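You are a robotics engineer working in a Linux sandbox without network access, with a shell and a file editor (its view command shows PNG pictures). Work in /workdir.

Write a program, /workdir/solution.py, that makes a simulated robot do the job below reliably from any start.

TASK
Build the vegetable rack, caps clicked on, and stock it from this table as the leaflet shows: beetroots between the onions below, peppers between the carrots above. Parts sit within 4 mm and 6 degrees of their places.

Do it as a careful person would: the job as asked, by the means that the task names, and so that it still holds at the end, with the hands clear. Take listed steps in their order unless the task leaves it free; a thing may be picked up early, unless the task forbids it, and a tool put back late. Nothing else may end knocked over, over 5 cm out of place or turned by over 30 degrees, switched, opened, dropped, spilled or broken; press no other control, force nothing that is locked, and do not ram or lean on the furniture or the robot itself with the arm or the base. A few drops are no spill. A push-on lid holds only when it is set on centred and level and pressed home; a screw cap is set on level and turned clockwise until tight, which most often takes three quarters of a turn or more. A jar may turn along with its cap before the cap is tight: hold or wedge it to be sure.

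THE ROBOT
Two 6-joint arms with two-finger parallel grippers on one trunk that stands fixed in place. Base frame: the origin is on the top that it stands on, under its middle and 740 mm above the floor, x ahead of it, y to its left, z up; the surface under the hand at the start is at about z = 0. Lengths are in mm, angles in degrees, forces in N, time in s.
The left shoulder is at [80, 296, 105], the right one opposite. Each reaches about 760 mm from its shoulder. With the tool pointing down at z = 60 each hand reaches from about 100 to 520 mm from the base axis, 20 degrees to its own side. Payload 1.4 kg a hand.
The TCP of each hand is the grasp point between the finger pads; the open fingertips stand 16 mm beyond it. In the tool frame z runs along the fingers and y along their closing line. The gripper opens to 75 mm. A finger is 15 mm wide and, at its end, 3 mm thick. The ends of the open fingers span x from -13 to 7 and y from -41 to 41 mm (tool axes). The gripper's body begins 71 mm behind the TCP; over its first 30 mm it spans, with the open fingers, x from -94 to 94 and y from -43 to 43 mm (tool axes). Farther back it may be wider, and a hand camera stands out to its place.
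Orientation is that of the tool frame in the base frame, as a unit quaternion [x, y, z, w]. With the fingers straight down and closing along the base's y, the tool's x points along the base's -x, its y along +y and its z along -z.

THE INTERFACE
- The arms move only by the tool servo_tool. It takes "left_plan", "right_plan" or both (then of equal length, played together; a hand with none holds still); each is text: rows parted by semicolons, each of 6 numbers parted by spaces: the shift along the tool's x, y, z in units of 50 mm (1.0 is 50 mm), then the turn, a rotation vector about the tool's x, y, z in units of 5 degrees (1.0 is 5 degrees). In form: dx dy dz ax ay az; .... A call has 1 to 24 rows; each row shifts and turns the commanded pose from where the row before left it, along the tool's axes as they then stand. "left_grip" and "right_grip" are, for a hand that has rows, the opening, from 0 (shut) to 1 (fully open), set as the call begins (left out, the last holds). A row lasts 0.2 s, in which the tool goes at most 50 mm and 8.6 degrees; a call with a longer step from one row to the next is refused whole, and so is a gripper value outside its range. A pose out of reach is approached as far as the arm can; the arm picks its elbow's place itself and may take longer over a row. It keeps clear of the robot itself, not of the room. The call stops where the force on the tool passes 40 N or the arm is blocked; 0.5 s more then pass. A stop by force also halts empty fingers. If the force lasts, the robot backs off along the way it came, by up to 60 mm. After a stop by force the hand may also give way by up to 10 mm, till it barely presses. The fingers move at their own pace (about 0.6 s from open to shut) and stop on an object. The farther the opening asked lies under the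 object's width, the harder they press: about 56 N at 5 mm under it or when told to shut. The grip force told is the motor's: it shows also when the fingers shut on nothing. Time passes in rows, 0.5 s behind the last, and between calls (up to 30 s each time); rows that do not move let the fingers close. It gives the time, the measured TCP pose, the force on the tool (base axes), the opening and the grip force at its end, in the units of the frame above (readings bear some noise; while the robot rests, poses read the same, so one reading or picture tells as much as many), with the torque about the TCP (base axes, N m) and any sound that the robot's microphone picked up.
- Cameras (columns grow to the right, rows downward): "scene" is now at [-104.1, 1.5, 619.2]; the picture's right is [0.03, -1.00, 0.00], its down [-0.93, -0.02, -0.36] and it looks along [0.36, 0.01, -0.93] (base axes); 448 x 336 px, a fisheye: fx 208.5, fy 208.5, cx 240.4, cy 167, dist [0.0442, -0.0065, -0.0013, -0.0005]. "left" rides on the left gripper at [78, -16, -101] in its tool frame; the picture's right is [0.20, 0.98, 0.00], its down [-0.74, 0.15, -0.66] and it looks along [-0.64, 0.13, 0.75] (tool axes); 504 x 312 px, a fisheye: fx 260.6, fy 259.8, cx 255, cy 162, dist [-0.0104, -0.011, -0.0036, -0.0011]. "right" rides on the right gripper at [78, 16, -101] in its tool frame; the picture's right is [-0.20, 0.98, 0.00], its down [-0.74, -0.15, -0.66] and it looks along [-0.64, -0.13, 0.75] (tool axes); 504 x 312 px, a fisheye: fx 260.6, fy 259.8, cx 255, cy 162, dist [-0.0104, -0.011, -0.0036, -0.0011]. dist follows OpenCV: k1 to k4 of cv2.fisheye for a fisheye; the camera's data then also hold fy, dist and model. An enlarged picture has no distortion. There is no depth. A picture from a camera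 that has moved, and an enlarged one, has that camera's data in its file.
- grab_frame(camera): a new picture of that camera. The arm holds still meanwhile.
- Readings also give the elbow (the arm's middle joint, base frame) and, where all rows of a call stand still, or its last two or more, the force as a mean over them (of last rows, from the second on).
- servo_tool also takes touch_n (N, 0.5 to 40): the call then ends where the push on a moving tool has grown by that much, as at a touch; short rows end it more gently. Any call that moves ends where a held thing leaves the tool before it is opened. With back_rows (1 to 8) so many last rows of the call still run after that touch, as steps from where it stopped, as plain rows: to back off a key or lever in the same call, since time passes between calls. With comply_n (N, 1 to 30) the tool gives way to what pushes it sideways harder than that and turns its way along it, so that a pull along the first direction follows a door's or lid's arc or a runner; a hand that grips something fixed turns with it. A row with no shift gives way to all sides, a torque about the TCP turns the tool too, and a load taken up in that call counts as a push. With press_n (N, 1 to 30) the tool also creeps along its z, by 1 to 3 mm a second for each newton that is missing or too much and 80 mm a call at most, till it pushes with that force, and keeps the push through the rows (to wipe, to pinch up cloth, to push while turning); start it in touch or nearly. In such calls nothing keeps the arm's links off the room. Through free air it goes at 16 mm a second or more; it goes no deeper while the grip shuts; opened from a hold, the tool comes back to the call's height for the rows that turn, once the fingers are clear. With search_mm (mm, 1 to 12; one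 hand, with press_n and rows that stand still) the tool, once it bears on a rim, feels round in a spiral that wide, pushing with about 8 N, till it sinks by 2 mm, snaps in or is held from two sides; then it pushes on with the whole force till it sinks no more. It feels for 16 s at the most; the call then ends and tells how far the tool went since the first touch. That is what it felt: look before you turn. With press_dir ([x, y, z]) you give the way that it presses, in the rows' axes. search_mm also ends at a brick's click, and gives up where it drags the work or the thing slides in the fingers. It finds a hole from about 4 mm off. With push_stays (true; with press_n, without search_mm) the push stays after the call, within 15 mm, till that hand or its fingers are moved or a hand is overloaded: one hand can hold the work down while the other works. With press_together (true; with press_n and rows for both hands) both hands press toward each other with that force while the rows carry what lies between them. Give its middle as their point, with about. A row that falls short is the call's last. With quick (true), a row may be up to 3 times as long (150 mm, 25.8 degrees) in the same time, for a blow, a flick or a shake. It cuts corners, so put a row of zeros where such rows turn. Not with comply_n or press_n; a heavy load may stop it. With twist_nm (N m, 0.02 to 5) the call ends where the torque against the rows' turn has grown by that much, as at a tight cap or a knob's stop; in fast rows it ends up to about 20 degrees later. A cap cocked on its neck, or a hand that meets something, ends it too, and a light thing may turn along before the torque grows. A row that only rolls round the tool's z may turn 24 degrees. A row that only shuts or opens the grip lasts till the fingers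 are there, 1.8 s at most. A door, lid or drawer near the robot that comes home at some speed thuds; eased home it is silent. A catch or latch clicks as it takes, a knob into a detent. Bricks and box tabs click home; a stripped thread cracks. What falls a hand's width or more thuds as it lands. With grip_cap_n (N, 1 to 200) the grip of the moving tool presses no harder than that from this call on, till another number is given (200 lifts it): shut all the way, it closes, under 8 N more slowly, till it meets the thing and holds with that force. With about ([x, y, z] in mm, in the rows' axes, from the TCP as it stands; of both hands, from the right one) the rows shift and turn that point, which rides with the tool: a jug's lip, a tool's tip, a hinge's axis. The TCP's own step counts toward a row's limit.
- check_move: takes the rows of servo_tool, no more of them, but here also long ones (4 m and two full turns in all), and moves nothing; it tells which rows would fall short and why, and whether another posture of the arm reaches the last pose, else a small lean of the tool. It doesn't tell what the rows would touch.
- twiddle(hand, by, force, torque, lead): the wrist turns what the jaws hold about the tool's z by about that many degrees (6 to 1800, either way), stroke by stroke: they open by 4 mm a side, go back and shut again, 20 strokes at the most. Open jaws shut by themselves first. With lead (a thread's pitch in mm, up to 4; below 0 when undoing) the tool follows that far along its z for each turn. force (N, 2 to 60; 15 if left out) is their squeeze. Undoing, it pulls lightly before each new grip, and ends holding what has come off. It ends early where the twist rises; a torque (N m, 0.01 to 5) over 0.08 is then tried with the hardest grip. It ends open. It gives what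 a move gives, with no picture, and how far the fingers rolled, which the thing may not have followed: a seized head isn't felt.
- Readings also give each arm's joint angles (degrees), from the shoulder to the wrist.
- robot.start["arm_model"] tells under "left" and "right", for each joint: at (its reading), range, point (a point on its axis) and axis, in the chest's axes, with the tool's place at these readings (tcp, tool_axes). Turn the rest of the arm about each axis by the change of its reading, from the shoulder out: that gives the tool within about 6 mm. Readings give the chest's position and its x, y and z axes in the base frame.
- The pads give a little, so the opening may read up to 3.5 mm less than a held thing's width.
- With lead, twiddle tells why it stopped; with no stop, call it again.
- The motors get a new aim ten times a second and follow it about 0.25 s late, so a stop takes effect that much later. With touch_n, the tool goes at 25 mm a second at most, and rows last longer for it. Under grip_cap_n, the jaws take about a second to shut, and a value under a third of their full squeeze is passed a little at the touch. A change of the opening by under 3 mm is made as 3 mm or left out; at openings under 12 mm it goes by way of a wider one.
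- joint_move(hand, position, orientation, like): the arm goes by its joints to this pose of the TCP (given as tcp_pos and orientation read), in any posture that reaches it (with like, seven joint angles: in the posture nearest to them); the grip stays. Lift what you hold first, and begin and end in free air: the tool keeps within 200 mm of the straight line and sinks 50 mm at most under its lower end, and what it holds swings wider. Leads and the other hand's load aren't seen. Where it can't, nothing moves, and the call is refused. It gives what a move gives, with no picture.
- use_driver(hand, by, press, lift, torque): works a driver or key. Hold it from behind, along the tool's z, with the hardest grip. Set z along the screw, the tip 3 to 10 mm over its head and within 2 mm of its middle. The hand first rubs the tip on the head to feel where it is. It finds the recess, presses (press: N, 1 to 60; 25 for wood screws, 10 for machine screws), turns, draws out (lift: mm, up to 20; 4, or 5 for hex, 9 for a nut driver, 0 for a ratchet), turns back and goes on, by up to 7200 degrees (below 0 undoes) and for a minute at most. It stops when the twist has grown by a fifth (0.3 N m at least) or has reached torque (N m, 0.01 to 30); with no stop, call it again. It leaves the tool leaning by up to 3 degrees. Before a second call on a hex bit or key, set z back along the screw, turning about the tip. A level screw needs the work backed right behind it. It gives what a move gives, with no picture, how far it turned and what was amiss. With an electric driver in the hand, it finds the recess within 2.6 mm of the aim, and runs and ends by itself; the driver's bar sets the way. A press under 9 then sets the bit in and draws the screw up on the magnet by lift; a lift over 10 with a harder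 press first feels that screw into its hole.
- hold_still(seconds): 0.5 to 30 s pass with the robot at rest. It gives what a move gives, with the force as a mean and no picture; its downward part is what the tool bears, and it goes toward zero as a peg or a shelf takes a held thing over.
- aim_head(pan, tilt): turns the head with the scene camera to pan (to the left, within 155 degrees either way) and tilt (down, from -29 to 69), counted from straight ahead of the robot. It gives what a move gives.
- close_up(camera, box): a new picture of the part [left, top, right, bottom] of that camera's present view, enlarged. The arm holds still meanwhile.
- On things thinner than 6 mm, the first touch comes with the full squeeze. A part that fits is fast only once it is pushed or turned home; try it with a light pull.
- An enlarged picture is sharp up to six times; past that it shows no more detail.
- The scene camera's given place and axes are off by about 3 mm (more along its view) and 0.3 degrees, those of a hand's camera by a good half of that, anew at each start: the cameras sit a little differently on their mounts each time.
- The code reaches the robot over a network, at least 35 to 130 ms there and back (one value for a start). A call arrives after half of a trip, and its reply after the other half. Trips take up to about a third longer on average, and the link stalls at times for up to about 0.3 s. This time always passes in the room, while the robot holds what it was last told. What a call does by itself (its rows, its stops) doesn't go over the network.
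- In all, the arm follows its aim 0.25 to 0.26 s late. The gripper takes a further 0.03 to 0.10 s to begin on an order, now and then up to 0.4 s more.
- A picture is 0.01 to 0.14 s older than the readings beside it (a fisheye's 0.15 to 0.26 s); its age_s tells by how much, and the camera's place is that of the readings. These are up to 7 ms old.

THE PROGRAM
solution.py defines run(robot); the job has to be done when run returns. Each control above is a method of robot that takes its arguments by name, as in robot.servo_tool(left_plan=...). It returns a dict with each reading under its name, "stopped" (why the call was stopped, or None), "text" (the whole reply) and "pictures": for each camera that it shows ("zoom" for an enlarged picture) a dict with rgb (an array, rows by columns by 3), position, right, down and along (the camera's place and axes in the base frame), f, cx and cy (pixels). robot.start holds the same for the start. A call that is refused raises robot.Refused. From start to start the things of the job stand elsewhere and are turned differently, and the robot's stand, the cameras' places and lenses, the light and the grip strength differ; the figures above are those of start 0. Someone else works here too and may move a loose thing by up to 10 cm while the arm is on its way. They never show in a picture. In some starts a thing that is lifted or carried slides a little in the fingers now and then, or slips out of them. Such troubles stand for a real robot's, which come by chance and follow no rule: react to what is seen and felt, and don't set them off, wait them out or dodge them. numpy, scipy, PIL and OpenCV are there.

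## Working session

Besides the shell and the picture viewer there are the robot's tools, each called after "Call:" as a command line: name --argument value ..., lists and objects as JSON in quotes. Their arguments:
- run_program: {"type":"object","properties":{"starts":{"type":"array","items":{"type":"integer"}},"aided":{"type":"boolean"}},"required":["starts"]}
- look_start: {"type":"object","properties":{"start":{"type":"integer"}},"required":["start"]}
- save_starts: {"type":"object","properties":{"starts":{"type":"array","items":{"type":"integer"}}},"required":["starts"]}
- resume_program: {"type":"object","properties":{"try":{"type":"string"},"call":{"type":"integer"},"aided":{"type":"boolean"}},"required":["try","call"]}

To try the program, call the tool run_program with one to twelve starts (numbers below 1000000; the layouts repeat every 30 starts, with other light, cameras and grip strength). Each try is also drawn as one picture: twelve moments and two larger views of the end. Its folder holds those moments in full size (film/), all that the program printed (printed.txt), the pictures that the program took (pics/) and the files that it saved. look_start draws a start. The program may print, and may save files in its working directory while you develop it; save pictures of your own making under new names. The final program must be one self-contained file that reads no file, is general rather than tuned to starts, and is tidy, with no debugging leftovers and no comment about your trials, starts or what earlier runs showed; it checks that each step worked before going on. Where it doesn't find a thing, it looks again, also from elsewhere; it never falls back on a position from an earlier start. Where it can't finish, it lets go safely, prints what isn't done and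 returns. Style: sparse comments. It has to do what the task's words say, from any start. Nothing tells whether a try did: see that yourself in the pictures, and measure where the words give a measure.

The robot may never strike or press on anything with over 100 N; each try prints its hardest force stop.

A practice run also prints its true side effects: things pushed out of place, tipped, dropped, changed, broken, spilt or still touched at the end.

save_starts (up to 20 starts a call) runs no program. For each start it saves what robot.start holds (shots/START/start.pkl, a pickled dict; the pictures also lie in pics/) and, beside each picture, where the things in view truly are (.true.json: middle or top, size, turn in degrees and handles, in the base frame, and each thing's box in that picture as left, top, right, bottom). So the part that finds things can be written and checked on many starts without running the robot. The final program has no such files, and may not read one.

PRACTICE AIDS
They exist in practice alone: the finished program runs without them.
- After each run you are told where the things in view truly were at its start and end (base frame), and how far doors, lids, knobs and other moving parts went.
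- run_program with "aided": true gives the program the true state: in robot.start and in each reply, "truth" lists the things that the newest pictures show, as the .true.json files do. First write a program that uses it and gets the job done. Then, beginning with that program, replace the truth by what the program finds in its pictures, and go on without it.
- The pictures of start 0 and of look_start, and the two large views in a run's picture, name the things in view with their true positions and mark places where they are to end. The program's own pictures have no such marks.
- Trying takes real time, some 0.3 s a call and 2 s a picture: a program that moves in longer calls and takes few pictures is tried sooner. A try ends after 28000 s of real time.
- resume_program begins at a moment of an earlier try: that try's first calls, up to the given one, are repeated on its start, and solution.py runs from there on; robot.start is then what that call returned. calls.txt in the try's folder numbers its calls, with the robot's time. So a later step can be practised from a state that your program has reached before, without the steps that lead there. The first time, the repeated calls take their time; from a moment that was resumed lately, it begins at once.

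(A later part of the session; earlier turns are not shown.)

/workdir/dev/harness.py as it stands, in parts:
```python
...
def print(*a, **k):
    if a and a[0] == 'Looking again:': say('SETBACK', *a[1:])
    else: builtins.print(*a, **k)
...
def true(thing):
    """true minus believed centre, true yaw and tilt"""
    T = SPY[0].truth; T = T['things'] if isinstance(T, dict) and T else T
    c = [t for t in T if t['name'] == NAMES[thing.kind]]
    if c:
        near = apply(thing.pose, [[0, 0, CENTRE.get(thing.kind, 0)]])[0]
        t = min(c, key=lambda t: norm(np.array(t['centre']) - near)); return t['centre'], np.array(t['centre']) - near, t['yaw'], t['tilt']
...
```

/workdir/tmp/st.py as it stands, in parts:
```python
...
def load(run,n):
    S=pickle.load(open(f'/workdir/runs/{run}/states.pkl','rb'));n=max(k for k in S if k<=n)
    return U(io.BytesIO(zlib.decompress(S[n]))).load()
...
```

```bash
cd /workdir && cat src/p6_job.py
```

```text
# --------------------------------------------------------------------- job

# Parts that are fitted: how far above its seat each engages, and the depths that it is lowered by.
FITS = {
    "post": (RIM - SEAT, (8, 16, 28, 42)),
    "yellow": (POST_LENGTH - SHOULDER, (10, 20, 32)),
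    "cap": (POST_LENGTH - SHOULDER - RIM + RING_FOOT, (9,)),
}
LATE = ("cap", "carrot", "pepper")
SHORTFALLS = (0, 12, 20, 28, 38)  # A carrot may be laid this far short of its place and pushed the rest.
EASY, SETBACKS, STEPS = 9.0, 20, 150


class Transfer:
    """A way for an arm to carry a thing to a slot."""

    def __init__(self, thing, slot, arm=None, pick=None, place=None):
        self.thing, self.slot, self.arm, self.pick, self.place = thing, slot, arm, pick, place
        self.cost, self.grip = np.inf if place is None else place.cost, None


def cheapest(options):
    return min(options, key=lambda option: option.cost)


class Job:
    def __init__(self, robot):
        self.robot = robot
        self.arms = [Arm(robot, "left"), Arm(robot, "right")]
        self.table = Table(robot, self.arms)
        self.rng = np.random.default_rng(0)
        self.plan = None
        self.hunted = self.cleared = False
        self.unchecked, self.flips = None, (0, 180)

    # Getting about

    def unfold(self):
        for arm in self.arms:
            tool = shift(*arm.pose[:3, 3] + (0, 0, 140)) @ facing(0, 50)
            arm.slide(tool, 30)
            arm.anchor()
            arm.swing(PARK)
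        self.robot.aim_head(**HEAD)

    def travel(self, arm, angles, opening=None):
        self.park(self.arms[arm is self.arms[0]])
        width = max(arm.opening, opening or 0)
        load = load_of(arm.held.kind, arm.grip) if arm.held else None
        waypoints = route(arm, self.table.space(arm), angles, width, load, self.rng)
        if waypoints is None:
            raise Setback("no free way")
        for waypoint in waypoints:
            arm.refuge = arm.angles
            arm.swing(waypoint, 32 if arm.held else 45, opening=opening)
        arm.refuge = None

    def park(self, arm):
        if np.abs(arm.angles - PARK).max() > 6:
            self.travel(arm, PARK)

    def recover(self):
        """Backs out of whatever the hands were at, and surveys the table."""
        for arm in self.arms:
            if arm.held and not fits_between(arm.held.kind, arm.opening):
                self.table.forget(arm.held)
                arm.held = None
            if not arm.held and arm.reply[arm.name + "_grasp_force"] > 5:
                arm.fingers(arm.opening + 12)
            refuge, arm.refuge = arm.refuge, None
            if refuge is not None:
                arm.swing(refuge, 14)
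            if arm.adrift:
                arm.anchor()
        for arm in self.arms:
            self.park(arm)
        self.table.survey()
        self.hunted, self.unchecked = False, None

    # Looking with the hands

    def sight(self, arm, basket):
        """Looks at a basket from the head and from the hand, to learn where the arm truly is."""
        watched = self.table.watch(basket)
        shot, shape, matched = self.table.view_of(arm.look(), basket), SHAPES[basket.kind], 0
        if shot.seen_share(shape, basket.pose) > 0.2 and watched is not False:
            cover = carried(shot.doubt, shot.pose, basket.pose)
            shot.doubt = np.zeros((6, 6))
            start, _, _ = shot.locate(shape, basket.pose, cover)
            pose, cover, matched = shot.fit(shape, start, np.diag([30, 30, 30, 9, 9, 9.0]) ** 2, reaches=(3, 2, 2))
        if matched > 0.5:
            camera = basket.pose @ inv(pose) @ shot.pose
            arm.learn(arm.raw, camera, carried(cover + np.diag([0.3, 0.3, 0.1, 0.03, 0.03, 0.1]) ** 2, pose, camera))
        elif watched is False:
            raise Setback(f"the {basket.kind} basket is not where it was")

    def viewpoints(self, arm, target, count):
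        """Joint angles from which the hand's camera looks toward a point, with room to spare."""
        bearing, pitch, lean, reach, down = self.rng.uniform(
            (-60, 25, -25, 190, -12), (60, 100, 25, 300, 12), (count, 5)).T
        radial = target - arm.foot[:3, 3]
        cameras = facing(np.degrees(np.arctan2(radial[1], radial[0])) + bearing, pitch, lean) @ arm.mount
        cameras[:, :3, 3] = target - reach[:, None] * (cameras @ turn("x", down))[:, :3, 2]
        angles = arm.angles_for(cameras @ inv(arm.mount))
        angles = angles[(arm.leeway(angles) > 8) & (angles[:, 2] > 30) & (np.abs(angles[:, 4] - 90) < 45)]
        if len(angles):
            margin = 60 if not arm.views else 35 if len(arm.views) < 3 else 20
            angles = angles[clearance(arm, self.table.space(arm), angles, WIDEST) > margin]
        return angles

    def calibrate(self, arm):
        baskets = [self.table.yellow, self.table.green]
        while len(arm.views) < 6 and arm.outings < 12:
            arm.outings += 1
            options = []
            for basket in baskets:
                for angles in self.viewpoints(arm, basket.place + (0, 0, 30), 400)[:40]:
                    rates, noise = arm.camera_slopes(arm.raw_for(angles))
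                    gain = np.linalg.slogdet(noise + np.diag([1, 1, 1, 0.2, 0.2, 0.2]) ** 2
                                             + rates @ arm.error_cover @ rates.T)[1]
                    way = norm(angles - arm.angles)
                    options.append((gain - way / 150 - 3 * (way < 20), angles, basket))
            if options:
                _, angles, basket = max(options, key=lambda option: option[0])
                self.travel(arm, angles)
                self.sight(arm, basket)

    @property
    def ready_arms(self):
        return [arm for arm in self.arms if len(arm.views) >= 3]

    def hunt(self):
        """Looks for missing things with the hands' cameras, first where the head can't see."""
        table, self.hunted = self.table, True
        points = grid(np.arange(100, 600, 40), np.arange(-800, table.holder.place[1] + 100, 40), [16])
        space = table.space(self.arms[0])
        points = points[space.gaps(points[:, None], [0]).min(1) > 0]
        worth = np.array([1 + 20 * table.hidden(Thing("cap", shift(*point[:2]))) for point in points], float)
        for _ in range(10):
            if not any(map(table.missing, RESTS)):
                return
            options = []
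            for arm, target in itertools.product(self.ready_arms, self.rng.choice(points, 8, p=worth / worth.sum())):
                for angles in self.viewpoints(arm, target, 100)[:3]:
                    arm.lens.pose = arm.camera_at(arm.raw_for(angles), arm.errors)
                    seen = arm.lens.shows(arm.lens.pixels(points), 25) & (norm(points - arm.lens.eye, axis=1) < 400)
                    seen[seen] = space.sight_gap(arm.lens.eye, points[seen]) > 0
                    options.append((worth[seen].sum(), arm, angles, seen))
            if options:
                _, arm, angles, seen = max(options, key=lambda option: option[0])
                self.travel(arm, angles, WIDEST)
                table.admit(table.spot(arm.look(), table.area))
                worth[seen] *= 0.1

    # Choosing

    def goals(self, slot, space):
        """The poses that a thing may be given at a slot, and what speaks against each."""
        if slot.kind == "yellow":
            return slot.pose @ turn("z", np.array([0, 180])), 0
        poses, costs, load = slot.pose[None], 0, LOADS[slot.kind]
        if slot.kind == "carrot" and slot.base:
            placed = [thing for thing in self.table.things if thing.kind == "carrot" and thing.base]
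            flip, short = grid([180 * (thing.local[2, 2] < 0) for thing in placed[:1]] or self.flips, SHORTFALLS).T
            inward = shift(y=-np.sign(slot.local[1, 3]) * short)
            poses, costs = slot.pose @ inward @ turn("x", flip) @ turn("y", -4), 5 * (short > 0) + short / 20
        if slot.kind in VEGETABLES:
            costs = np.where(space.gaps(apply(poses, load[:, :3]), load[:, 3]).min(1) > -6, costs, np.inf)
        return poses, costs

    def transfers(self, thing, slots, start=None):
        """For each slot, the best way to carry a thing there from where it is or from start."""
        options = [[Transfer(thing, slot)] for slot in slots]
        for arm in self.ready_arms:
            space = self.table.space(arm, thing)
            starts = picks(arm, space, start or thing)
            costs = np.array([[pick.cost] for pick in starts])
            for slot, ways in zip(slots, options):
                goals, extras = self.goals(slot, space)
                ends = places(arm, space, thing.kind, goals, HANDLING[thing.kind].grips, costs + extras)
                ways += [Transfer(thing, slot, arm, pick, place) for pick, place in zip(starts, ends)]
        return [cheapest(ways) for ways in options]

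    def pairings(self, slots):
        """The best way to share out the loose things among slots, as one transfer for each."""
        ways = [self.transfers(thing, slots) for thing in self.table.loose(slots[0].kind)]
        costs = np.reshape([min(way.cost, 25) for row in ways for way in row], (-1, len(slots)))
        return [ways[row][column] for row, column in zip(*linear_sum_assignment(costs))]

    def detour(self, thing, slot):
        """The best transfer of a thing to a free spot from which it can go on to the slot."""
        spots = self.table.free_spots(thing)
        ways = sorted(self.transfers(thing, [spots[k] for k in self.rng.permutation(len(spots))[:40]]),
                      key=lambda way: way.cost)
        with self.table.imagined(slot.kind):
            for way in ways:
                if np.isfinite(way.cost):
                    way.cost += self.transfers(thing, [slot], way.slot)[0].cost
        return cheapest(ways + [Transfer(thing, None)])

    def clearing(self):
        """A transfer that saves a thing from being walled in by the rack, or turns it round, if one is needed."""
        for kind in LATE:
            options = []
            with self.table.imagined(kind):
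                for flip in self.flips[:2 if kind == "carrot" else 1]:
                    either, self.flips = self.flips, (flip,)
                    ways, self.flips = self.pairings(self.table.open_slots(kind)), either
                    options.append((sum(min(way.cost, 25) for way in ways), flip, ways))
            _, flip, ways = min(options)
            if kind == "carrot":
                self.flips = (flip,)
            for direct in ways:
                way = self.detour(direct.thing, direct.slot) if direct.cost > EASY else direct
                if way.cost < direct.cost - 1:
                    return way
        self.cleared = True
        return None

    def choose(self, slots):
        """The next transfer. Where parts get in each other's way, the hardest of the slots goes first."""
        kind = slots[0].kind
        things = self.table.loose(kind)
        if not things:
            raise Setback(f"a {kind} is not to be found")
        ways = self.pairings(slots) if kind in LATE else [
            cheapest(ways) for ways in zip(*(self.transfers(thing, slots) for thing in things))]
        way = max(ways, key=lambda way: way.cost)
        if kind in LATE and (kind != "carrot" or way.cost > 2 * EASY):
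            way = cheapest(ways)
        if way.cost > 2 * EASY:
            way = cheapest([way] + [self.detour(thing, way.slot) for thing in things[:2]])
        if not np.isfinite(way.cost):
            raise Setback(f"no way to move a {kind}")
        return way

    # Taking

    def recheck(self, arm, thing):
        """Finds a thing again with the hand that hovers over it."""
        shot = arm.look(thing.points if thing.kind == "cap" else None, 80)
        self.table.notice(shot, thing.place)
        if not self.table.track(shot, thing) and not self.table.watch(thing):
            self.table.forget(thing)
            raise Setback(f"the {thing.kind} is not where it was")

    def take(self, plan):
        arm, thing, pick, handling = plan.arm, plan.thing, plan.pick, HANDLING[plan.thing.kind]
        grip, planned = inv(pick.tool) @ pick.pose, thing.pose
        self.travel(arm, arm.angles_for(pick.hover), handling.wide)
        self.recheck(arm, thing)
        if norm(step_between(planned, thing.pose)) > 12:
            return
        pose = thing.pose @ inv(planned) @ pick.pose
        tool = pose @ inv(grip)
        arm.refuge = arm.angles
        arm.slide(stepped(tool, 0.35 * step_between(pick.tool, pick.hover)))
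        arm.slide(tool, 8)
        arm.settle(tool, within=1.5)
        arm.fingers(0, grip_cap_n=handling.squeeze)
        if not fits_between(thing.kind, arm.opening):
            raise Setback(f"the fingers missed the {thing.kind}")
        thing.rest_on(None)
        arm.held, arm.grip, self.plan = thing, inv(arm.pose) @ pose, plan
        arm.grip[1, 3] = grip[1, 3]
        plan.grip, tool = arm.grip, arm.pose
        raised = shift(z=handling.lift) @ tool
        arm.refuge = arm.angles_for(raised)
        arm.slide(raised, 12)
        if (raised - arm.pose)[2, 3] > 7 + 2 * WEIGHTS[thing.kind]:
            arm.slide(tool, 8)
            self.let_go(arm, pick)
            raise Setback(f"something came along with the {thing.kind}")

    # Placing

    def gauge(self, arm, basket):
        """Finds where the held thing is, from the hand and the head; returns the doubt in that."""
        thing, tool, shot = arm.held, arm.pose, arm.look()
        thing.pose = tool @ self.plan.grip
        cover = carried(spread(tool, (3.5, 0.7, 3.5, 1, 2.5, 1)), tool, thing.pose)
        cover = inv(inv(cover) + np.diag([0, 0, 1 / 2.5, 0, 0, 0]) ** 2)
        view, pose = self.table.view_of(shot, thing), thing.pose
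        view.doubt = np.diag([0.5, 0.5, 0.5, 0.08, 0.08, 0.08]) ** 2
        seen, left, matched = view.locate(SHAPES[thing.kind], pose, cover)
        if matched > 0.6:
            pose, cover = seen, left
        view, doubt = self.table.view_of(shot, basket), carried(shot.doubt, shot.pose, basket.pose)
        view.doubt = np.zeros((6, 6))
        seen, left, matched = view.locate(SHAPES[basket.kind], basket.pose, doubt)
        if matched > 0.5:
            pose, doubt = basket.pose @ inv(seen) @ pose, left
        thing.pose = pose
        cover = cover + carried(doubt, basket.pose, pose) + np.diag([0.4, 0.4, 0.4, 0.1, 0.1, 0.1]) ** 2
        self.table.track(self.table.look(np.vstack([thing.points, thing.points - (0, 0, 20)])), thing, cover)
        arm.grip = inv(arm.pose) @ thing.pose
        return cover

    def set_down(self, arm, basket, goal):
        self.gauge(arm, basket)
        if arm.held.kind in BALLS:
            goal = shift(*goal[:3, 3] - (arm.pose @ arm.grip)[:3, 3]) @ arm.pose @ arm.grip
        tool = goal @ inv(arm.grip)
        arm.slide(shift(z=9) @ tool, 10)
        arm.settle(shift(z=9) @ tool)
        arm.slide(shift(z=-1) @ tool, 4)

    def seat(self, arm, basket, local):
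        """Lowers the held part into or onto its seat, trying a little to each side if it meets the rim."""
        entry = FITS[arm.held.kind][0]
        for aside in (0, 0, 2.5, -2.5, 4.5, -4.5):
            for _ in range(4):
                cover = self.gauge(arm, basket)
                goal = shift(*aside * np.linalg.eigh(cover[:2, :2])[1][:, 1]) @ basket.pose @ local
                over = shift(z=entry + 5) @ goal
                miss = norm(step_between(over, arm.pose @ arm.grip) * (1, 1, 0.3, 0.7, 0.7, 1))
                arm.settle(over @ inv(arm.grip), arm.grip[:3, 3], 0.7)
                if miss < 2:
                    break
            if self.lower(arm, basket, goal):
                return goal
            arm.swing(arm.refuge, 8)
            self.sight(arm, basket)
        raise Setback(f"the {arm.held.kind} doesn't go home")

    def lower(self, arm, basket, goal):
        """Whether the held part goes down to its seat."""
        kind = arm.held.kind
        entry, depths = FITS[kind]
        for depth in depths:
            arm.slide(shift(z=entry - depth) @ goal @ inv(arm.grip), 3)
            reached = goal[2, 3] + entry - (arm.pose @ arm.grip)[2, 3]
            if reached < 0.55 * depth:
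                break
        if reached < min(0.55 * depths[-1], 10):
            return False
        if kind == "yellow":
            self.gauge(arm, basket)
            return apply(arm.pose @ arm.grip, np.c_[LUGS, np.zeros(4)])[:, 2].max() < goal[2, 3] + 15
        return True

    def press(self, arm, goal):
        """Bears down on the held cap until it clicks."""
        tool, arm.clicks = goal @ inv(arm.grip), 0
        for force in (5, 10, 15, 20, 25, 30):
            if not arm.clicks:
                arm.lean(tool, force, goal[:3, 3])
        arm.lean(tool, 0, goal[:3, 3])

    def let_go(self, arm, place):
        thing, handling = arm.held, HANDLING[arm.held.kind]
        thing.pose = arm.pose @ arm.grip
        away = stepped(arm.pose, step_between(place.tool, place.hover))
        arm.held, arm.refuge = None, arm.angles_for(away)
        arm.fingers(arm.opening + handling.loose - handling.width + 1.5)
        arm.slide(away, 12)
        arm.refuge = None

    def destination(self, back=False):
        """Where the held thing can go with the grip that it has: to its slot, another one, or back."""
        arm, thing, pick = self.plan.arm, self.plan.thing, self.plan.pick
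        space, grips = self.table.space(arm), (inv(pick.pose) @ pick.tool)[None]
        slots = self.table.open_slots(thing.kind) if self.plan.slot.base else [self.plan.slot]
        slots = [] if back else sorted(slots, key=lambda slot: slot is not self.plan.slot)
        for slot in slots + [Thing(thing.kind, pick.pose)]:
            goals, extras = self.goals(slot, space)
            place = places(arm, space, thing.kind, goals, grips, extras)[0]
            if np.isfinite(place.cost):
                return slot, place
        raise Setback(f"no place for the {thing.kind}")

    def deliver(self, slot, place):
        arm, thing, basket = self.plan.arm, self.plan.thing, slot.base
        local = inv(slot.pose) @ place.pose
        self.travel(arm, arm.angles_for(shift(z=HANDLING[thing.kind].drop) @ place.tool))
        if basket:
            self.sight(arm, basket)
        arm.refuge = arm.angles
        slot.tries += 1
        if thing.kind in FITS and basket:
            goal = self.seat(arm, basket, slot.local @ local)
            if thing.kind == "cap":
                self.press(arm, goal)
        else:
            self.set_down(arm, basket or self.table.green, slot.pose @ local)
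        self.let_go(arm, place)
        thing.rest_on(slot if basket else None)
        self.unchecked = thing.kind
        for other in self.table.things:
            if other.base and other.kind != thing.kind:
                other.base.mends = max(other.base.mends, 2)
        if thing.kind in FITS and basket:
            thing.local = np.eye(4)
            self.inspect(thing)
        elif thing.kind in RESTS:
            self.table.lay(thing)
            self.recheck(arm, thing)

    def inspect(self, part):
        cover = np.diag([1.5, 1.5, 1.5, 1, 1, 1]) ** 2
        if self.table.track(self.table.look(part.points), part, cover) is False or misfit(part, part.base) > 1.2:
            self.table.forget(part)
            raise Setback(f"the {part.kind} doesn't sit right")

    def mend(self, thing):
        """Brings a vegetable closer to its place, by a push or by setting it down anew."""
        thing.base.mends += 1
        if thing.kind == "carrot" and abs(thing.local[1, 3]) > 2.5 > abs(thing.local[2, 3]) / 1.5 and self.nudge(thing):
            return
        way = self.transfers(thing, [thing.base])[0]
        if way.cost < 2 * EASY:
            self.take(way)

    def nudge(self, carrot):
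        """Pushes a carrot sideways to its place; tells whether there was a way."""
        handling, slot = HANDLING["nudge"], carrot.base
        goal = slot.pose @ turn("x", 180 * (carrot.local[2, 2] < 0)) @ turn("y", -4)
        goal = goal @ turn("z", 180 * (goal[2, 0] > 0))
        way = unit(goal[:3, 3] - carrot.place)
        options = [Transfer(carrot, slot)]
        for arm in self.ready_arms:
            space = self.table.space(arm, carrot)
            costs = np.where((goal @ handling.grips)[:, :3, 0] @ way > 0.5, handling.costs, np.inf)[:, None]
            starts = visits(arm, space, "nudge", (shift(*-7 * way) @ carrot.pose)[None], handling.grips, 68, 60, costs)
            ends = places(arm, space, "nudge", goal[None], handling.grips, [[start.cost] for start in starts])
            options += [Transfer(carrot, slot, arm, *pair) for pair in zip(starts, ends)]
        plan = cheapest(options)
        if not np.isfinite(plan.cost):
            return False
        arm = plan.arm
        self.travel(arm, arm.angles_for(shift(z=60) @ plan.pick.tool), 68)
        self.sight(arm, slot.base)
        arm.refuge = arm.angles
        arm.settle(plan.pick.tool)
        arm.slide(plan.place.tool, 2)
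        arm.settle(plan.place.tool, within=1.5, tries=2)
        arm.slide(shift(*-8 * way + (0, 0, 4)) @ plan.place.tool, 4)
        arm.swing(arm.refuge, 12)
        arm.refuge, carrot.pose, self.unchecked = None, goal, "carrot"
        return True

    # The whole job

    def advance(self):
        """Takes the next step; tells whether the job is done."""
        table = self.table
        kind = next((slot.kind for slot in table.open_slots()), None)
        for arm in self.arms:
            self.calibrate(arm)
        if any(arm.held for arm in self.arms):
            self.deliver(*self.destination())
        elif self.unchecked not in (None, kind):
            self.recover()
        elif not self.hunted and any(map(table.missing, RESTS)):
            self.hunt()
        elif not self.unchecked and table.astray():
            self.mend(table.astray()[0])
        elif kind:
            self.take(kind == "post" and not self.cleared and self.clearing() or self.choose(table.open_slots(kind)))
        else:
            return True
        return False

    def work(self, unsure=True):
        setbacks = 0
        for _ in range(STEPS):
            try:
                if unsure:
                    self.recover()
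                unsure = False
                if self.advance():
                    return
            except (Setback, self.robot.Refused) as setback:
                print("Looking again:", setback)
                unsure, setbacks = True, setbacks + 1
                if setbacks == SETBACKS:
                    return


def run(robot):
    job = Job(robot)
    job.unfold()
    job.work()
```

```bash
cd /workdir && cat dev/harness.py dev/full.py dev/mix.py dev/rack.py dev/resume.py dev/offline.py tmp/st.py tmp/ed.py build.sh; ls runs | tail -30; ls shots | head -50
```

```text
# ---- development harness
import pickle, time, traceback, os
np.set_printoptions(precision=1, suppress=True, linewidth=170)
LOG = []
NAMES = {'green': 'green basket', 'yellow': 'yellow basket', 'post': 'rack post', 'onion': 'red onion', 'beetroot': 'beetroot',
         'pepper': 'green pepper', 'carrot': 'carrot', 'cap': 'post cap'}
class Spy:
    def __init__(s, r):
        s._r = r; s.Refused = r.Refused; s.start = dict(r.start); s.n = s.calls = 0; s.truth = {}; s.clock = 0
    def __getattr__(s, name):
        f = getattr(s._r, name)
        def g(**kw):
            r = f(**kw); s.n += 1; s.calls += 1; s.clock = r.get('clock', s.clock)
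            LOG.append((s.n, name, kw, {k: v for k, v in r.items() if k not in ('pictures', 'truth')}, [a.aim for a in JOB[0].arms] if JOB else None))
            if r.get('truth'):
                s.truth = r['truth']
                for t in (s.truth['things'] if isinstance(s.truth, dict) else s.truth):
                    if 'basket' in t['name']: BASKETS[t['name'].split()[0]] = t
            t = r.get('text', '')
            for line in t.split('\n'):
                if any(w in line.lower() for w in ('sound', 'click', 'thud', 'heard')): say('TEXT', line[:200])
            if r.get('stopped'): say('STOPPED', r['stopped'])
            return r
        return g
JOB = []; SPY = []; BASKETS = {}
OUT = open('log.txt', 'w')
def say(*a):
    builtins.print('[%d %.0fs]' % (SPY[0].n, SPY[0].clock), *a, flush=True, file=OUT)
    if a[0].startswith(('SETBACK', 'END', 'STOPPED')): builtins.print('[%d %.0fs]' % (SPY[0].n, SPY[0].clock), *[str(x)[:90] for x in a], flush=True)
def short(T): return '(%.1f %.1f %.1f h%.1f t%.1f)' % (*T[:3, 3], heading(T), tilt(T))
_fit = Shot.fit
KIND = {id(v): k for k, v in SHAPES.items()}
def fit(self, shape, pose, cover, start=None, reaches=(6, 4, 3, 2, 2)):
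    r = _fit(self, shape, pose, cover, start, reaches); k = KIND[id(shape)]
    say('   fit', k, 'cam%d' % self.size[0], 'm%.2f' % r[2], short(r[0]), 'moved', step_between(pose, r[0]), 'sd', np.sqrt(np.diag(r[1])))
    im = cv2.resize(self.rgb[:, :, ::-1].astype(np.uint8), None, fx=1.5, fy=1.5, interpolation=cv2.INTER_CUBIC)
    hid = cv2.resize(self.hidden, im.shape[1::-1], interpolation=cv2.INTER_NEAREST)
    cv2.drawContours(im, cv2.findContours(hid, cv2.RETR_LIST, cv2.CHAIN_APPROX_SIMPLE)[0], -1, (255, 0, 255), 1)
    for u in self.outline(shape, r[0])[1]: cv2.circle(im, tuple(np.round(((u + .5) * 1.5 - .5) * 16).astype(int)), 14, (255, 255, 0), -1, cv2.LINE_AA, 4)
    cv2.imwrite('f%03d_%s.jpg' % (SPY[0].n, k), im)
    return r
Shot.fit = fit
_learn = Arm.learn
def learn(self, raw, camera, cover):
    b = step_between(self.camera_at(raw, self.errors), camera); t0 = self.pose; _learn(self, raw, camera, cover)
    say('   learn', self.name, len(self.views), 'miss', b, 'tcp moved', step_between(t0, self.pose)[:3], 'left', step_between(self.camera_at(raw, self.errors), camera))
Arm.learn = learn
def harness(main):
    def run(robot):
        spy = Spy(robot); SPY.append(spy); t0 = time.time()
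        try: main(spy)
        except Exception: say(traceback.format_exc()); print(traceback.format_exc()[-300:])
        say('END real %.0fs' % (time.time() - t0))
        pickle.dump(LOG, open('log.pkl', 'wb'))
        if JOB: pickle.dump([(a.errors, a.error_cover, a.views) for a in JOB[0].arms], open('cal.pkl', 'wb'))
    return run
_init = Job.__init__
def init(self, robot): _init(self, robot); JOB.append(self)
Job.__init__ = init
def show_table(t):
    for x in t.things + ([t.tray] if t.tray else []): say('  ', x.kind, short(x.pose), '%.2f' % x.score, *(['placed', x.local[:3, 3], 'misfit %.2f' % misfit(x, x.base), 'TRUE', truelocal(x)] if x.base else []))
    say('   room', [s[0][:3, 3] for s in t.room[2:5]], 'missing', {k: t.missing(k) for k in COUNTS if t.missing(k)})
def wrap(cls, name, after=None, before=None):
    f = getattr(cls, name)
    def g(self, *a, **k):
        if before: before(self, *a, **k)
        r = f(self, *a, **k)
        if after: after(self, r, *a, **k)
        return r
    setattr(cls, name, g)
def pitch(T): return np.degrees(np.arcsin(-T[2, 2]))
def joints(a): return np.round(np.nan_to_num(a)).astype(int)
wrap(Arm, 'slide', lambda s, r, pose, *a, **k: say('   slide z%.0f err' % pose[2, 3], step_between(pose, s.pose), 'F', s.force, 'open', s.opening, *(['part', step_between(pose @ s.grip, s.pose @ s.grip)[:3]] if s.held else [])))
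wrap(Arm, 'settle', lambda s, r, pose, *a, **k: say('   settle err', step_between(pose, s.pose), 'F', s.force, *(['part', step_between(pose @ s.grip, s.pose @ s.grip)[:3]] if s.held else [])))
wrap(Arm, 'lean', lambda s, r, pose, f, *a: say('   lean', f, 'err', step_between(pose, s.pose), 'F', s.force, 'clicks', s.clicks))
wrap(Arm, 'fingers', lambda s, r, o, **k: say('   fingers', round(o, 1), '->', s.opening, s.reply[s.name + '_grasp_force']))
wrap(Job, 'take', None, lambda s, p: say('TAKE', p.arm.name, p.thing.kind, short(p.thing.pose), '->', short(p.place.pose), 'slot' if p.slot.base else 'SPOT', 'cost %.1f %.1f pitch %.0f %.0f' % (p.pick.cost, p.cost, pitch(p.pick.tool), pitch(p.place.tool)), joints(p.arm.angles_for(p.pick.tool)), joints(p.arm.angles_for(p.place.tool))))
wrap(Job, 'advance', None, lambda s: snapshot(s))
wrap(Job, 'hunt', lambda s, r: show_table(s.table), lambda s: say('HUNT'))
wrap(Job, 'recover', lambda s, r: show_table(s.table), lambda s: (snapshot(s), say('RECOVER')))
def placed(t): say('PLACED', t.kind, short(t.pose), 'local', t.local[:3, 3] if t.base else 'LOOSE', 'misfit %.2f' % (misfit(t, t.base) if t.base else -1), 'TRUE', truelocal(t))
wrap(Job, 'deliver', lambda s, r, *a: placed(s.plan.thing))
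wrap(Job, 'mend', None, lambda s, t: say('MEND', t.kind, t.local[:3, 3], 'misfit %.2f' % misfit(t, t.base), t.base.mends, 'TRUE', truelocal(t)))
wrap(Job, 'gauge', lambda s, r, a, b: say('   gauge', short(a.pose @ a.grip), 'grip moved', step_between(a.pose @ s.plan.grip, a.pose @ a.grip), 'TRUE', true(Thing(a.held.kind, a.pose @ a.grip)), true(b)[1:2] if true(b) else None))
wrap(Job, 'lower', lambda s, r, a, b, g: say('LOWERED', r, step_between(g, a.pose @ a.grip)), lambda s, a, b, g: say('   from', step_between(g, a.pose @ a.grip)))
wrap(Job, 'nudge', lambda s, r, c: say('NUDGED', r, c.local[:3, 3], true(c)), lambda s, c: say('NUDGE', c.local[:3, 3]))
wrap(Job, 'recheck', lambda s, r, a, t: say('   recheck', t.kind, short(t.pose), true(t)))
_route = route
def route(*a):
    t = time.time(); r = _route(*a); say('   route', a[0].name, None if r is None else len(r), '%.1fs' % (time.time() - t)); return r
import builtins, io, zlib, base64
def print(*a, **k):
    if a and a[0] == 'Looking again:': say('SETBACK', *a[1:])
    else: builtins.print(*a, **k)
STATES = {}
class Packer(pickle.Pickler):
    def persistent_id(s, o):
        if o is SPY[0]: return 'robot'
        if isinstance(o, type) and globals().get(o.__name__) is o and o.__module__ == Job.__module__: return o.__name__
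        if isinstance(o, np.ndarray) and o.dtype == np.float32 and o.size > 50000: return 'none'
        if isinstance(o, dict) and 'rgb' in o: return 'none'
class Unpacker(pickle.Unpickler):
    def persistent_load(s, i): return SPY[0] if i == 'robot' else None if i == 'none' else globals()[i]
def snapshot(j):
    b = io.BytesIO(); Packer(b).dump(j); STATES[SPY[0].calls] = zlib.compress(b.getvalue())
    pickle.dump(STATES, open('states.pkl', 'wb')); say('SNAP', SPY[0].calls)
def restore(robot):
    n, S = pickle.loads(base64.b85decode(STATE)); robot.n = robot.calls = n
    j = Unpacker(io.BytesIO(zlib.decompress(S))).load(); JOB.append(j)
    j.table.look()
    return j
CENTRE = {'post': 95, 'cap': 9, 'green': 31, 'yellow': 31}
def true(thing):
    """true minus believed centre, true yaw and tilt"""
    T = SPY[0].truth; T = T['things'] if isinstance(T, dict) and T else T
    c = [t for t in T if t['name'] == NAMES[thing.kind]]
    if c:
        near = apply(thing.pose, [[0, 0, CENTRE.get(thing.kind, 0)]])[0]
        t = min(c, key=lambda t: norm(np.array(t['centre']) - near)); return t['centre'], np.array(t['centre']) - near, t['yaw'], t['tilt']
def truelocal(thing):
    """true offset from the true slot, tilt"""
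    r = true(thing)
    if not r or not thing.base or thing.base.base.kind not in BASKETS: return r
    basket = thing.base.base; b = BASKETS[basket.kind]; yaw = heading(basket.pose) + (b['yaw'] - heading(basket.pose) + 90) % 180 - 90
    slot = shift(*b['centre'][:2], b['centre'][2] - 31) @ turn('z', yaw) @ thing.base.local
    return apply(inv(slot), [r[0]])[0] - (0, 0, CENTRE.get(thing.kind, 0)), r[2], r[3]
SETBACKS=6
_run = run
run = harness(_run)
SETBACKS=5
def main(robot):
    j=Job(robot)
    if round(robot.start['left_tcp_pos'][0]*10)%3:
        say('RACK ONLY'); j.table.slots=[s for s in j.table.slots if s.kind not in BALLS]
        _open=j.table.open_slots
    j.unfold(); j.work()
run=harness(main)
SETBACKS=4
def main(robot):
    j=Job(robot); j.table.slots=[s for s in j.table.slots if s.kind not in ('onion','beetroot')]
    j.unfold(); j.work()
run=harness(main)
SETBACKS=4
def main(robot):
    j=restore(robot); j.work(False)
run=harness(main)
import pickle,json,time,sys,glob
for f in sorted(glob.glob('/workdir/src/p*.py')): exec(open(f).read())
np.set_printoptions(precision=1,suppress=True,linewidth=170)
class R: pass
def pitch(T): return np.degrees(np.arcsin(-T[2, 2]))
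def world(s):
    r=R();r.start=pickle.load(open(f'/workdir/shots/{s}/start.pkl','rb'));j=Job(r);T=j.table
    for a in j.arms:a.raw=PARK.copy();a.views=[0]*6
    d={}
    for f in glob.glob(f'/workdir/shots/{s}/pics/000_*.true.json'):
        for t in json.load(open(f))['things']: d[(t['name'],tuple(t['centre']))]=t
    th=list(d.values());g=lambda n:[t for t in th if t['name']==n]
    P=lambda t,z=None:shift(*t['centre'][:2],t['centre'][2] if z is None else z)@turn('z',t['yaw'])
    T.green.pose=P(g('green basket')[0],0);T.yellow.pose=P(g('yellow basket')[0],0)
    p=np.array([t['centre'] for t in g('rack post')]);u=p[np.argmax(p[:,0])]-p[np.argmin(p[:,0])]
    T.holder.pose=shift(*p.mean(0)[:2],0)@turn('z',np.degrees(np.arctan2(u[1],u[0])))
    L=[Thing('post',P(t,6)) for t in g('rack post')]
    for k,n in (('onion','red onion'),('beetroot','beetroot'),('pepper','green pepper')):L+=[Thing(k,P(t)) for t in g(n)]
    L+=[Thing('carrot',P(t)@turn('y',86)) for t in g('carrot')]
    c=np.mean([t['centre'] for t in g('carrot')],0);rng=np.random.default_rng(s)
    v=np.mean([t.place for t in L if t.kind in('onion','beetroot','pepper')],0)
    T.tray=Thing('tray',shift(v[0]+10,v[1]-10,0))
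    for o in ((-35,125),(35,125),(-35,-120),(20,-130)):
        for _ in range(100):
            q=c[:2]+o+rng.normal(size=2)*15
            if q[0]<515 and Space(sum([t.solids() for t in L+[T.green,T.yellow]],[])).gaps(np.array([[[*q,9]]]),[12]).min()>12:break
        L.append(Thing('cap',shift(*q,0)))
    T.parts+=L
    ymin=min(t.place[1] for t in L)
    T.room=[solid(shift(z=-50),(2000,2000,50)),rod((0,0,0),(-170,0,600),55),solid(shift(830),(100,2000,2000)),solid(shift(y=ymin-180),(2000,100,2000)),
      solid(shift(570,c[1]-200,0)@turn('y',30)@shift(20,0,150),(20,230,150)),
      solid(shift(400,T.holder.place[1]+245,40),(280,200,40))]+T.tray.solids()[::-1]
    T.overview=R();T.overview.eye=np.array([-95,0,630.])
    return j
if __name__=='__main__':
  for s in map(int,sys.argv[1:]):
    j=world(s);T=j.table;t0=time.time();out=[];last=None
    for _ in range(40):
        if not T.open_slots():break
        slots=T.open_slots(T.open_slots()[0].kind)
        try: w=(slots[0].kind=='post' and not j.cleared and j.clearing()) or j.choose(slots)
        except Setback as e:
            out.append('\n  !!'+str(e));t=(T.loose(slots[0].kind) or [None])[0]
            if t is None:break
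            t.base,t.local=slots[0],np.eye(4);continue
        k=w.thing.kind;x=''
        if k in WATCHED and w.slot.base:
            up=shift(z=HANDLING[k].drop);h=screening(w.arm,T.overview.eye,(up@w.place.tool)[None],HANDLING[k].loose,apply(up@w.place.pose,WATCHED[k])[None])[0]
            if h>.2:x='h%.1f'%h
        w.thing.base=None;w.thing.pose=w.place.pose;w.thing.rest_on(w.slot if w.slot.base else None)
        if k in FITS and w.slot.base: w.thing.local=np.eye(4)
        if k=='carrot' and w.slot.base: x='s%.0f'%norm(w.thing.local[:3,3]);w.thing.local[:3,3]=0
        out.append(('|'+k[:3]+' ' if k!=last else '')+('' if w.slot.base else '*')+f'{w.arm.name[0]}{w.cost:.0f}p{pitch(w.pick.tool):.0f}{x}');last=k
    print(s,'%.0fs'%(time.time()-t0),T.green.place[:2],' '.join(out),flush=True)
import sys,pickle,glob,io,zlib
for f in sorted(glob.glob('/workdir/src/p*.py')): exec(open(f).read())
np.set_printoptions(precision=1,suppress=True,linewidth=200)
class U(pickle.Unpickler):
    def persistent_load(s,i): return None if i in('robot','none') else globals()[i]
def load(run,n):
    S=pickle.load(open(f'/workdir/runs/{run}/states.pkl','rb'));n=max(k for k in S if k<=n)
    return U(io.BytesIO(zlib.decompress(S[n]))).load()
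def short(T): return '(%.1f %.1f %.1f h%.1f t%.1f)' % (*T[:3, 3], heading(T), tilt(T))
def pitch(T): return np.degrees(np.arcsin(-T[2, 2]))
def log(run): return {n:(name,kw,r,aims) for n,name,kw,r,aims in pickle.load(open(f'/workdir/runs/{run}/log.pkl','rb'))}
import json
from PIL import Image
def picture(path):
    p=json.load(open(path[:-4]+'.json'));p['rgb']=np.array(Image.open(path).convert('RGB'));return p
def overview(run,j,k=0):
    p=picture(sorted(glob.glob(f'/workdir/runs/{run}/pics/*_scene.png'))[k]);pose=camera_pose(p)
    j.table.overview=Shot(p,j.table.correction@pose,j.table.doubt);return j.table.overview
def sub(path, old, new):
    s=open(path).read(); assert s.count(old)==1,(path,old,s.count(old)); open(path,'w').write(s.replace(old,new))
def between(path,a,b,new):
    s=open(path).read(); assert s.count(a)==1,(path,a,s.count(a)); i=s.index(a); j=s.index(b,i) if b else len(s); open(path,'w').write(s[:i]+new+s[j:])
G,V,A,P,T,J=['/workdir/src/'+n+'.py' for n in ('p1_geometry','p2_vision','p3_arm','p4_plan','p5_table','p6_job')]
#!/bin/sh
# build.sh            -> final program
# build.sh dev/tN.py  -> with the development harness
cd /workdir
if [ -n "$1" ]; then cat src/p*.py dev/harness.py "$@" > solution.py; else cat src/p*.py > solution.py; fi
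python3 -c "import ast;ast.parse(open('solution.py').read())" && wc -l solution.py
010_start4
010_start9
011_start0
011_start2
012_start0
013_start0
014_start0
015_start0
016_start0
017_start0
017_start2
018_start0
018_start2
019_start0
020_start0
020_start18
020_start2
020_start23
021_start0
021_start18
021_start2
021_start23
021_start25
021_start4
021_start5
021_start9
022_start0
022_start2
022_start4
022_start5
0
1
10
11
12
13
14
15
16
17
18
19
2
20
21
22
23
24
25
26
27
28
29
3
4
5
6
7
8
9
```

```bash
cd /workdir && cat tmp/txt.py tmp/txt2.py; python3 - <<'E'
import pickle,glob
for run in ('021_start0','021_start2','021_start18'):
    L=pickle.load(open(f'runs/{run}/log.pkl','rb'))
    for n,name,kw,r,aims in L:
        if 'out of reach' in r['text']:
            t=r['text'];i=t.index('out of reach')
            print(run,n,name,t[max(0,i-60):i+260].replace('\n',' | '))
E
```

```text
import sys,pickle,re,glob,collections
C=collections.Counter();ex={}
for d in sorted(glob.glob('/workdir/runs/'+sys.argv[1])):
    L=pickle.load(open(d+'/log.pkl','rb'))
    for n,name,kw,r,aims in L:
        for line in r.get('text','').split('\n'):
            k=re.sub(r'-?\d+(\.\d+)?','#',line)[:130];C[k]+=1;ex.setdefault(k,[]).append((d.split('start')[-1],n))
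for k,v in C.most_common(): print(v,k,ex[k][:6] if v<300 else '')
import sys,pickle,re,glob
for f in sorted(glob.glob('/workdir/src/p*.py')): exec(open(f).read())
np.set_printoptions(precision=1,suppress=True,linewidth=200)
for d in sorted(glob.glob('/workdir/runs/'+sys.argv[1]+'/log.pkl')):
    L=pickle.load(open(d,'rb'))
    for i,(n,name,kw,r,aims) in enumerate(L):
        for line in r.get('text','').split('\n'):
            if 'reach' in line or 'leant' in line:
                h='left' if 'left' in line else 'right'
                try: aim=solve(1 if h=='left' else -1,inv(shift(60,300 if h=='left' else -300))@L[i+1][4][h=='right'])
                except Exception: aim=None
                print(d.split('/')[-2],n,line[:220],r[h+'_joint angles'],'aim',aim,r[h+'_elbow'],r[h+'_tcp_pos'])
021_start0 150 servo_tool .1, 91.4, 2.5] | left_elbow: [-121.3, 245.9, 266.0] | left hand out of reach, approached as far as the arm can: row 5 (row 5: the arm would meet the robot's body; short by 4.0 mm and 0.0 degrees) | right_tcp_pos: [290.1, -200.7, 609.4] | right_orientation: [-0.085, 0.447, 0.187, 0.87] | right_ft_force: [0.4, 0.5, 1.5] | right_mome
021_start2 629 servo_tool 121.0, 35.7] | right_elbow: [-43.0, -460.8, 263.9] | right hand out of reach, approached as far as the arm can: row 3 (row 3: joint 4 at its end (1 is at the shoulder); short by 7.0 mm and 2.0 degrees) | right joints allow a turn about the tool's z of: [80.0, 0.0] | chest position: [0.0, -0.1, 104.9] | chest axes: [[1.0, 0.0, 0.
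021_start2 630 servo_tool 119.5, 34.1] | right_elbow: [-48.0, -457.1, 263.9] | right hand out of reach, approached as far as the arm can: row 2 (row 2: joint 4 at its end (1 is at the shoulder); short by 7.0 mm and 2.0 degrees) | right joints allow a turn about the tool's z of: [80.0, 0.0] | chest position: [0.0, -0.1, 104.9] | chest axes: [[1.0, 0.0, 0.
021_start18 437 servo_tool 2, 74.2, -18.0] | left_elbow: [-91.9, 375.0, 289.0] | left hand out of reach, approached as far as the arm can: row 2 (row 2: joint 4 at its end (1 is at the shoulder); short by 4.0 mm and 1.0 degrees) | right_tcp_pos: [288.4, -208.5, 608.0] | right_orientation: [-0.087, 0.444, 0.168, 0.876] | right_ft_force: [-0.4, 0.9, 0.7] | ri
```

```bash
cd /workdir && python3 - <<'E'
import json,glob,collections
D=collections.defaultdict(list)
for s in range(30):
    for f in glob.glob(f'shots/{s}/pics/000_scene.true.json'):
        for t in json.load(open(f))['things']: D[t['name']].append((t['centre'][2],tuple(t['size'])))
for k,v in D.items(): print(k,collections.Counter(v).most_common(4))
E
ls runs/ | grep -E '^02[12]'; ls runs/021_start9/pics | head -12; cat dev/shapes.py | head -50
```

```text
green basket [((31.0, (276.0, 161.0, 62.0)), 30)]
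yellow basket [((31.0, (277.0, 161.0, 62.0)), 30)]
rack post [((101.0, (15.0, 15.0, 190.0)), 120)]
red onion [((29.0, (51.0, 50.0, 52.0)), 120)]
beetroot [((27.0, (45.0, 48.0, 45.0)), 60)]
green pepper [((42.0, (51.0, 52.0, 77.0)), 59)]
carrot [((14.0, (150.0, 31.0, 31.0)), 60)]
post cap [((9.0, (23.0, 23.0, 18.0)), 1)]
021_start0
021_start18
021_start2
021_start23
021_start25
021_start4
021_start5
021_start9
022_start0
022_start2
022_start4
022_start5
000_left.json
000_left.png
000_right.json
000_right.png
000_scene.json
000_scene.png
010_scene.json
010_scene.png
011_zoom.json
011_zoom.png
012_zoom.json
012_zoom.png
DATA=[]
def keep(j, shot, thing, cam):
    v=j.table.view_of(shot, thing)
    DATA.append(dict(kind=thing.kind, id=j.table.parts.index(thing), cam=cam, rgb=shot.rgb.astype(np.uint8), focal=shot.focal, centre=shot.centre, bend=shot.bend, pose=shot.pose, doubt=shot.doubt,
        hidden=np.packbits(v.hidden>0), believed=thing.pose, true=true(thing), green=(j.table.green.pose, BASKETS.get('green')), yellow=(j.table.yellow.pose, BASKETS.get('yellow'))))
def selfmap(j):
    out=[]; rng=np.random.default_rng(1)
    for arm in j.arms:
        e,arm.errors=arm.errors,np.zeros(21)
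        q=rng.uniform([-85,-80,70,-20,40,-115],[110,30,172,86,140,115],(6000,6))
        T=chain(arm.side,q)[3]; own=sweep(arm,q,42)[2]; low=sweep(arm,q,42)[0][:,11:,2].min(1)
        ok=(own>-25)&(own<40)&(low>5)&(T[:,2,2]<-0.3)&(np.abs(solve(arm.side,T)-q).max(1)<1)
        for a in q[ok][:260]:
            s=step_between(np.eye(4),inv(arm.aim)@arm.nominal_foot@chain(arm.side,a)[3])/np.repeat([50,5],3)
            try: t=j.robot.check_move(**{arm.name+'_plan':' '.join('%.5f'%v for v in s)})['text']
            except j.robot.Refused as x: t='REFUSED '+str(x)
            out.append((arm.side,a,t))
        arm.errors=e
    pickle.dump(out,open('selfmap.pkl','wb'))
def main(robot):
    j=Job(robot); j.unfold(); j.recover(); T=j.table
    if abs(T.green.place[0]-291)<8 and abs(T.green.place[1]+86)<8: selfmap(j)
    for _ in range(3):
        try:
            for arm in j.arms: j.calibrate(arm)
            break
        except Setback: j.recover()
    j.recover()
    things=T.loose('pepper')+T.loose('carrot')+T.loose('onion')[:2]+T.loose('beetroot')
    for t in things: keep(j,T.look(t.points),t,'head')
    for t in things:
        for k in range({'pepper':6,'carrot':5}.get(t.kind,2)):
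            options=[]
            for arm in j.ready_arms:
                if t.kind!='carrot' and arm.name=='left': continue
                for a in j.viewpoints(arm,t.place,500)[:60]:
                    cam=arm.camera_at(arm.raw_for(a),arm.errors); d=unit(cam[:3,3]-t.place)
                    old=[unit(x['pose'][:3,3]-t.place) for x in DATA if x['id']==T.parts.index(t)]
                    if T.space(arm,t).sight_gap(cam[:3,3],t.place[None]+(0,0,5))[0]>6: options.append((min(norm(d-o) for o in old)-0.3*(arm.name=='left'),arm,a))
            if not options: continue
            _,arm,a=max(options,key=lambda o:o[0])
            try:
                j.travel(arm,a,WIDEST); keep(j,arm.look(t.points,22),t,arm.name)
            except Setback as e: say('skip',e)
        pickle.dump(DATA,open('shapes.pkl','wb'))
run=harness(main)
```

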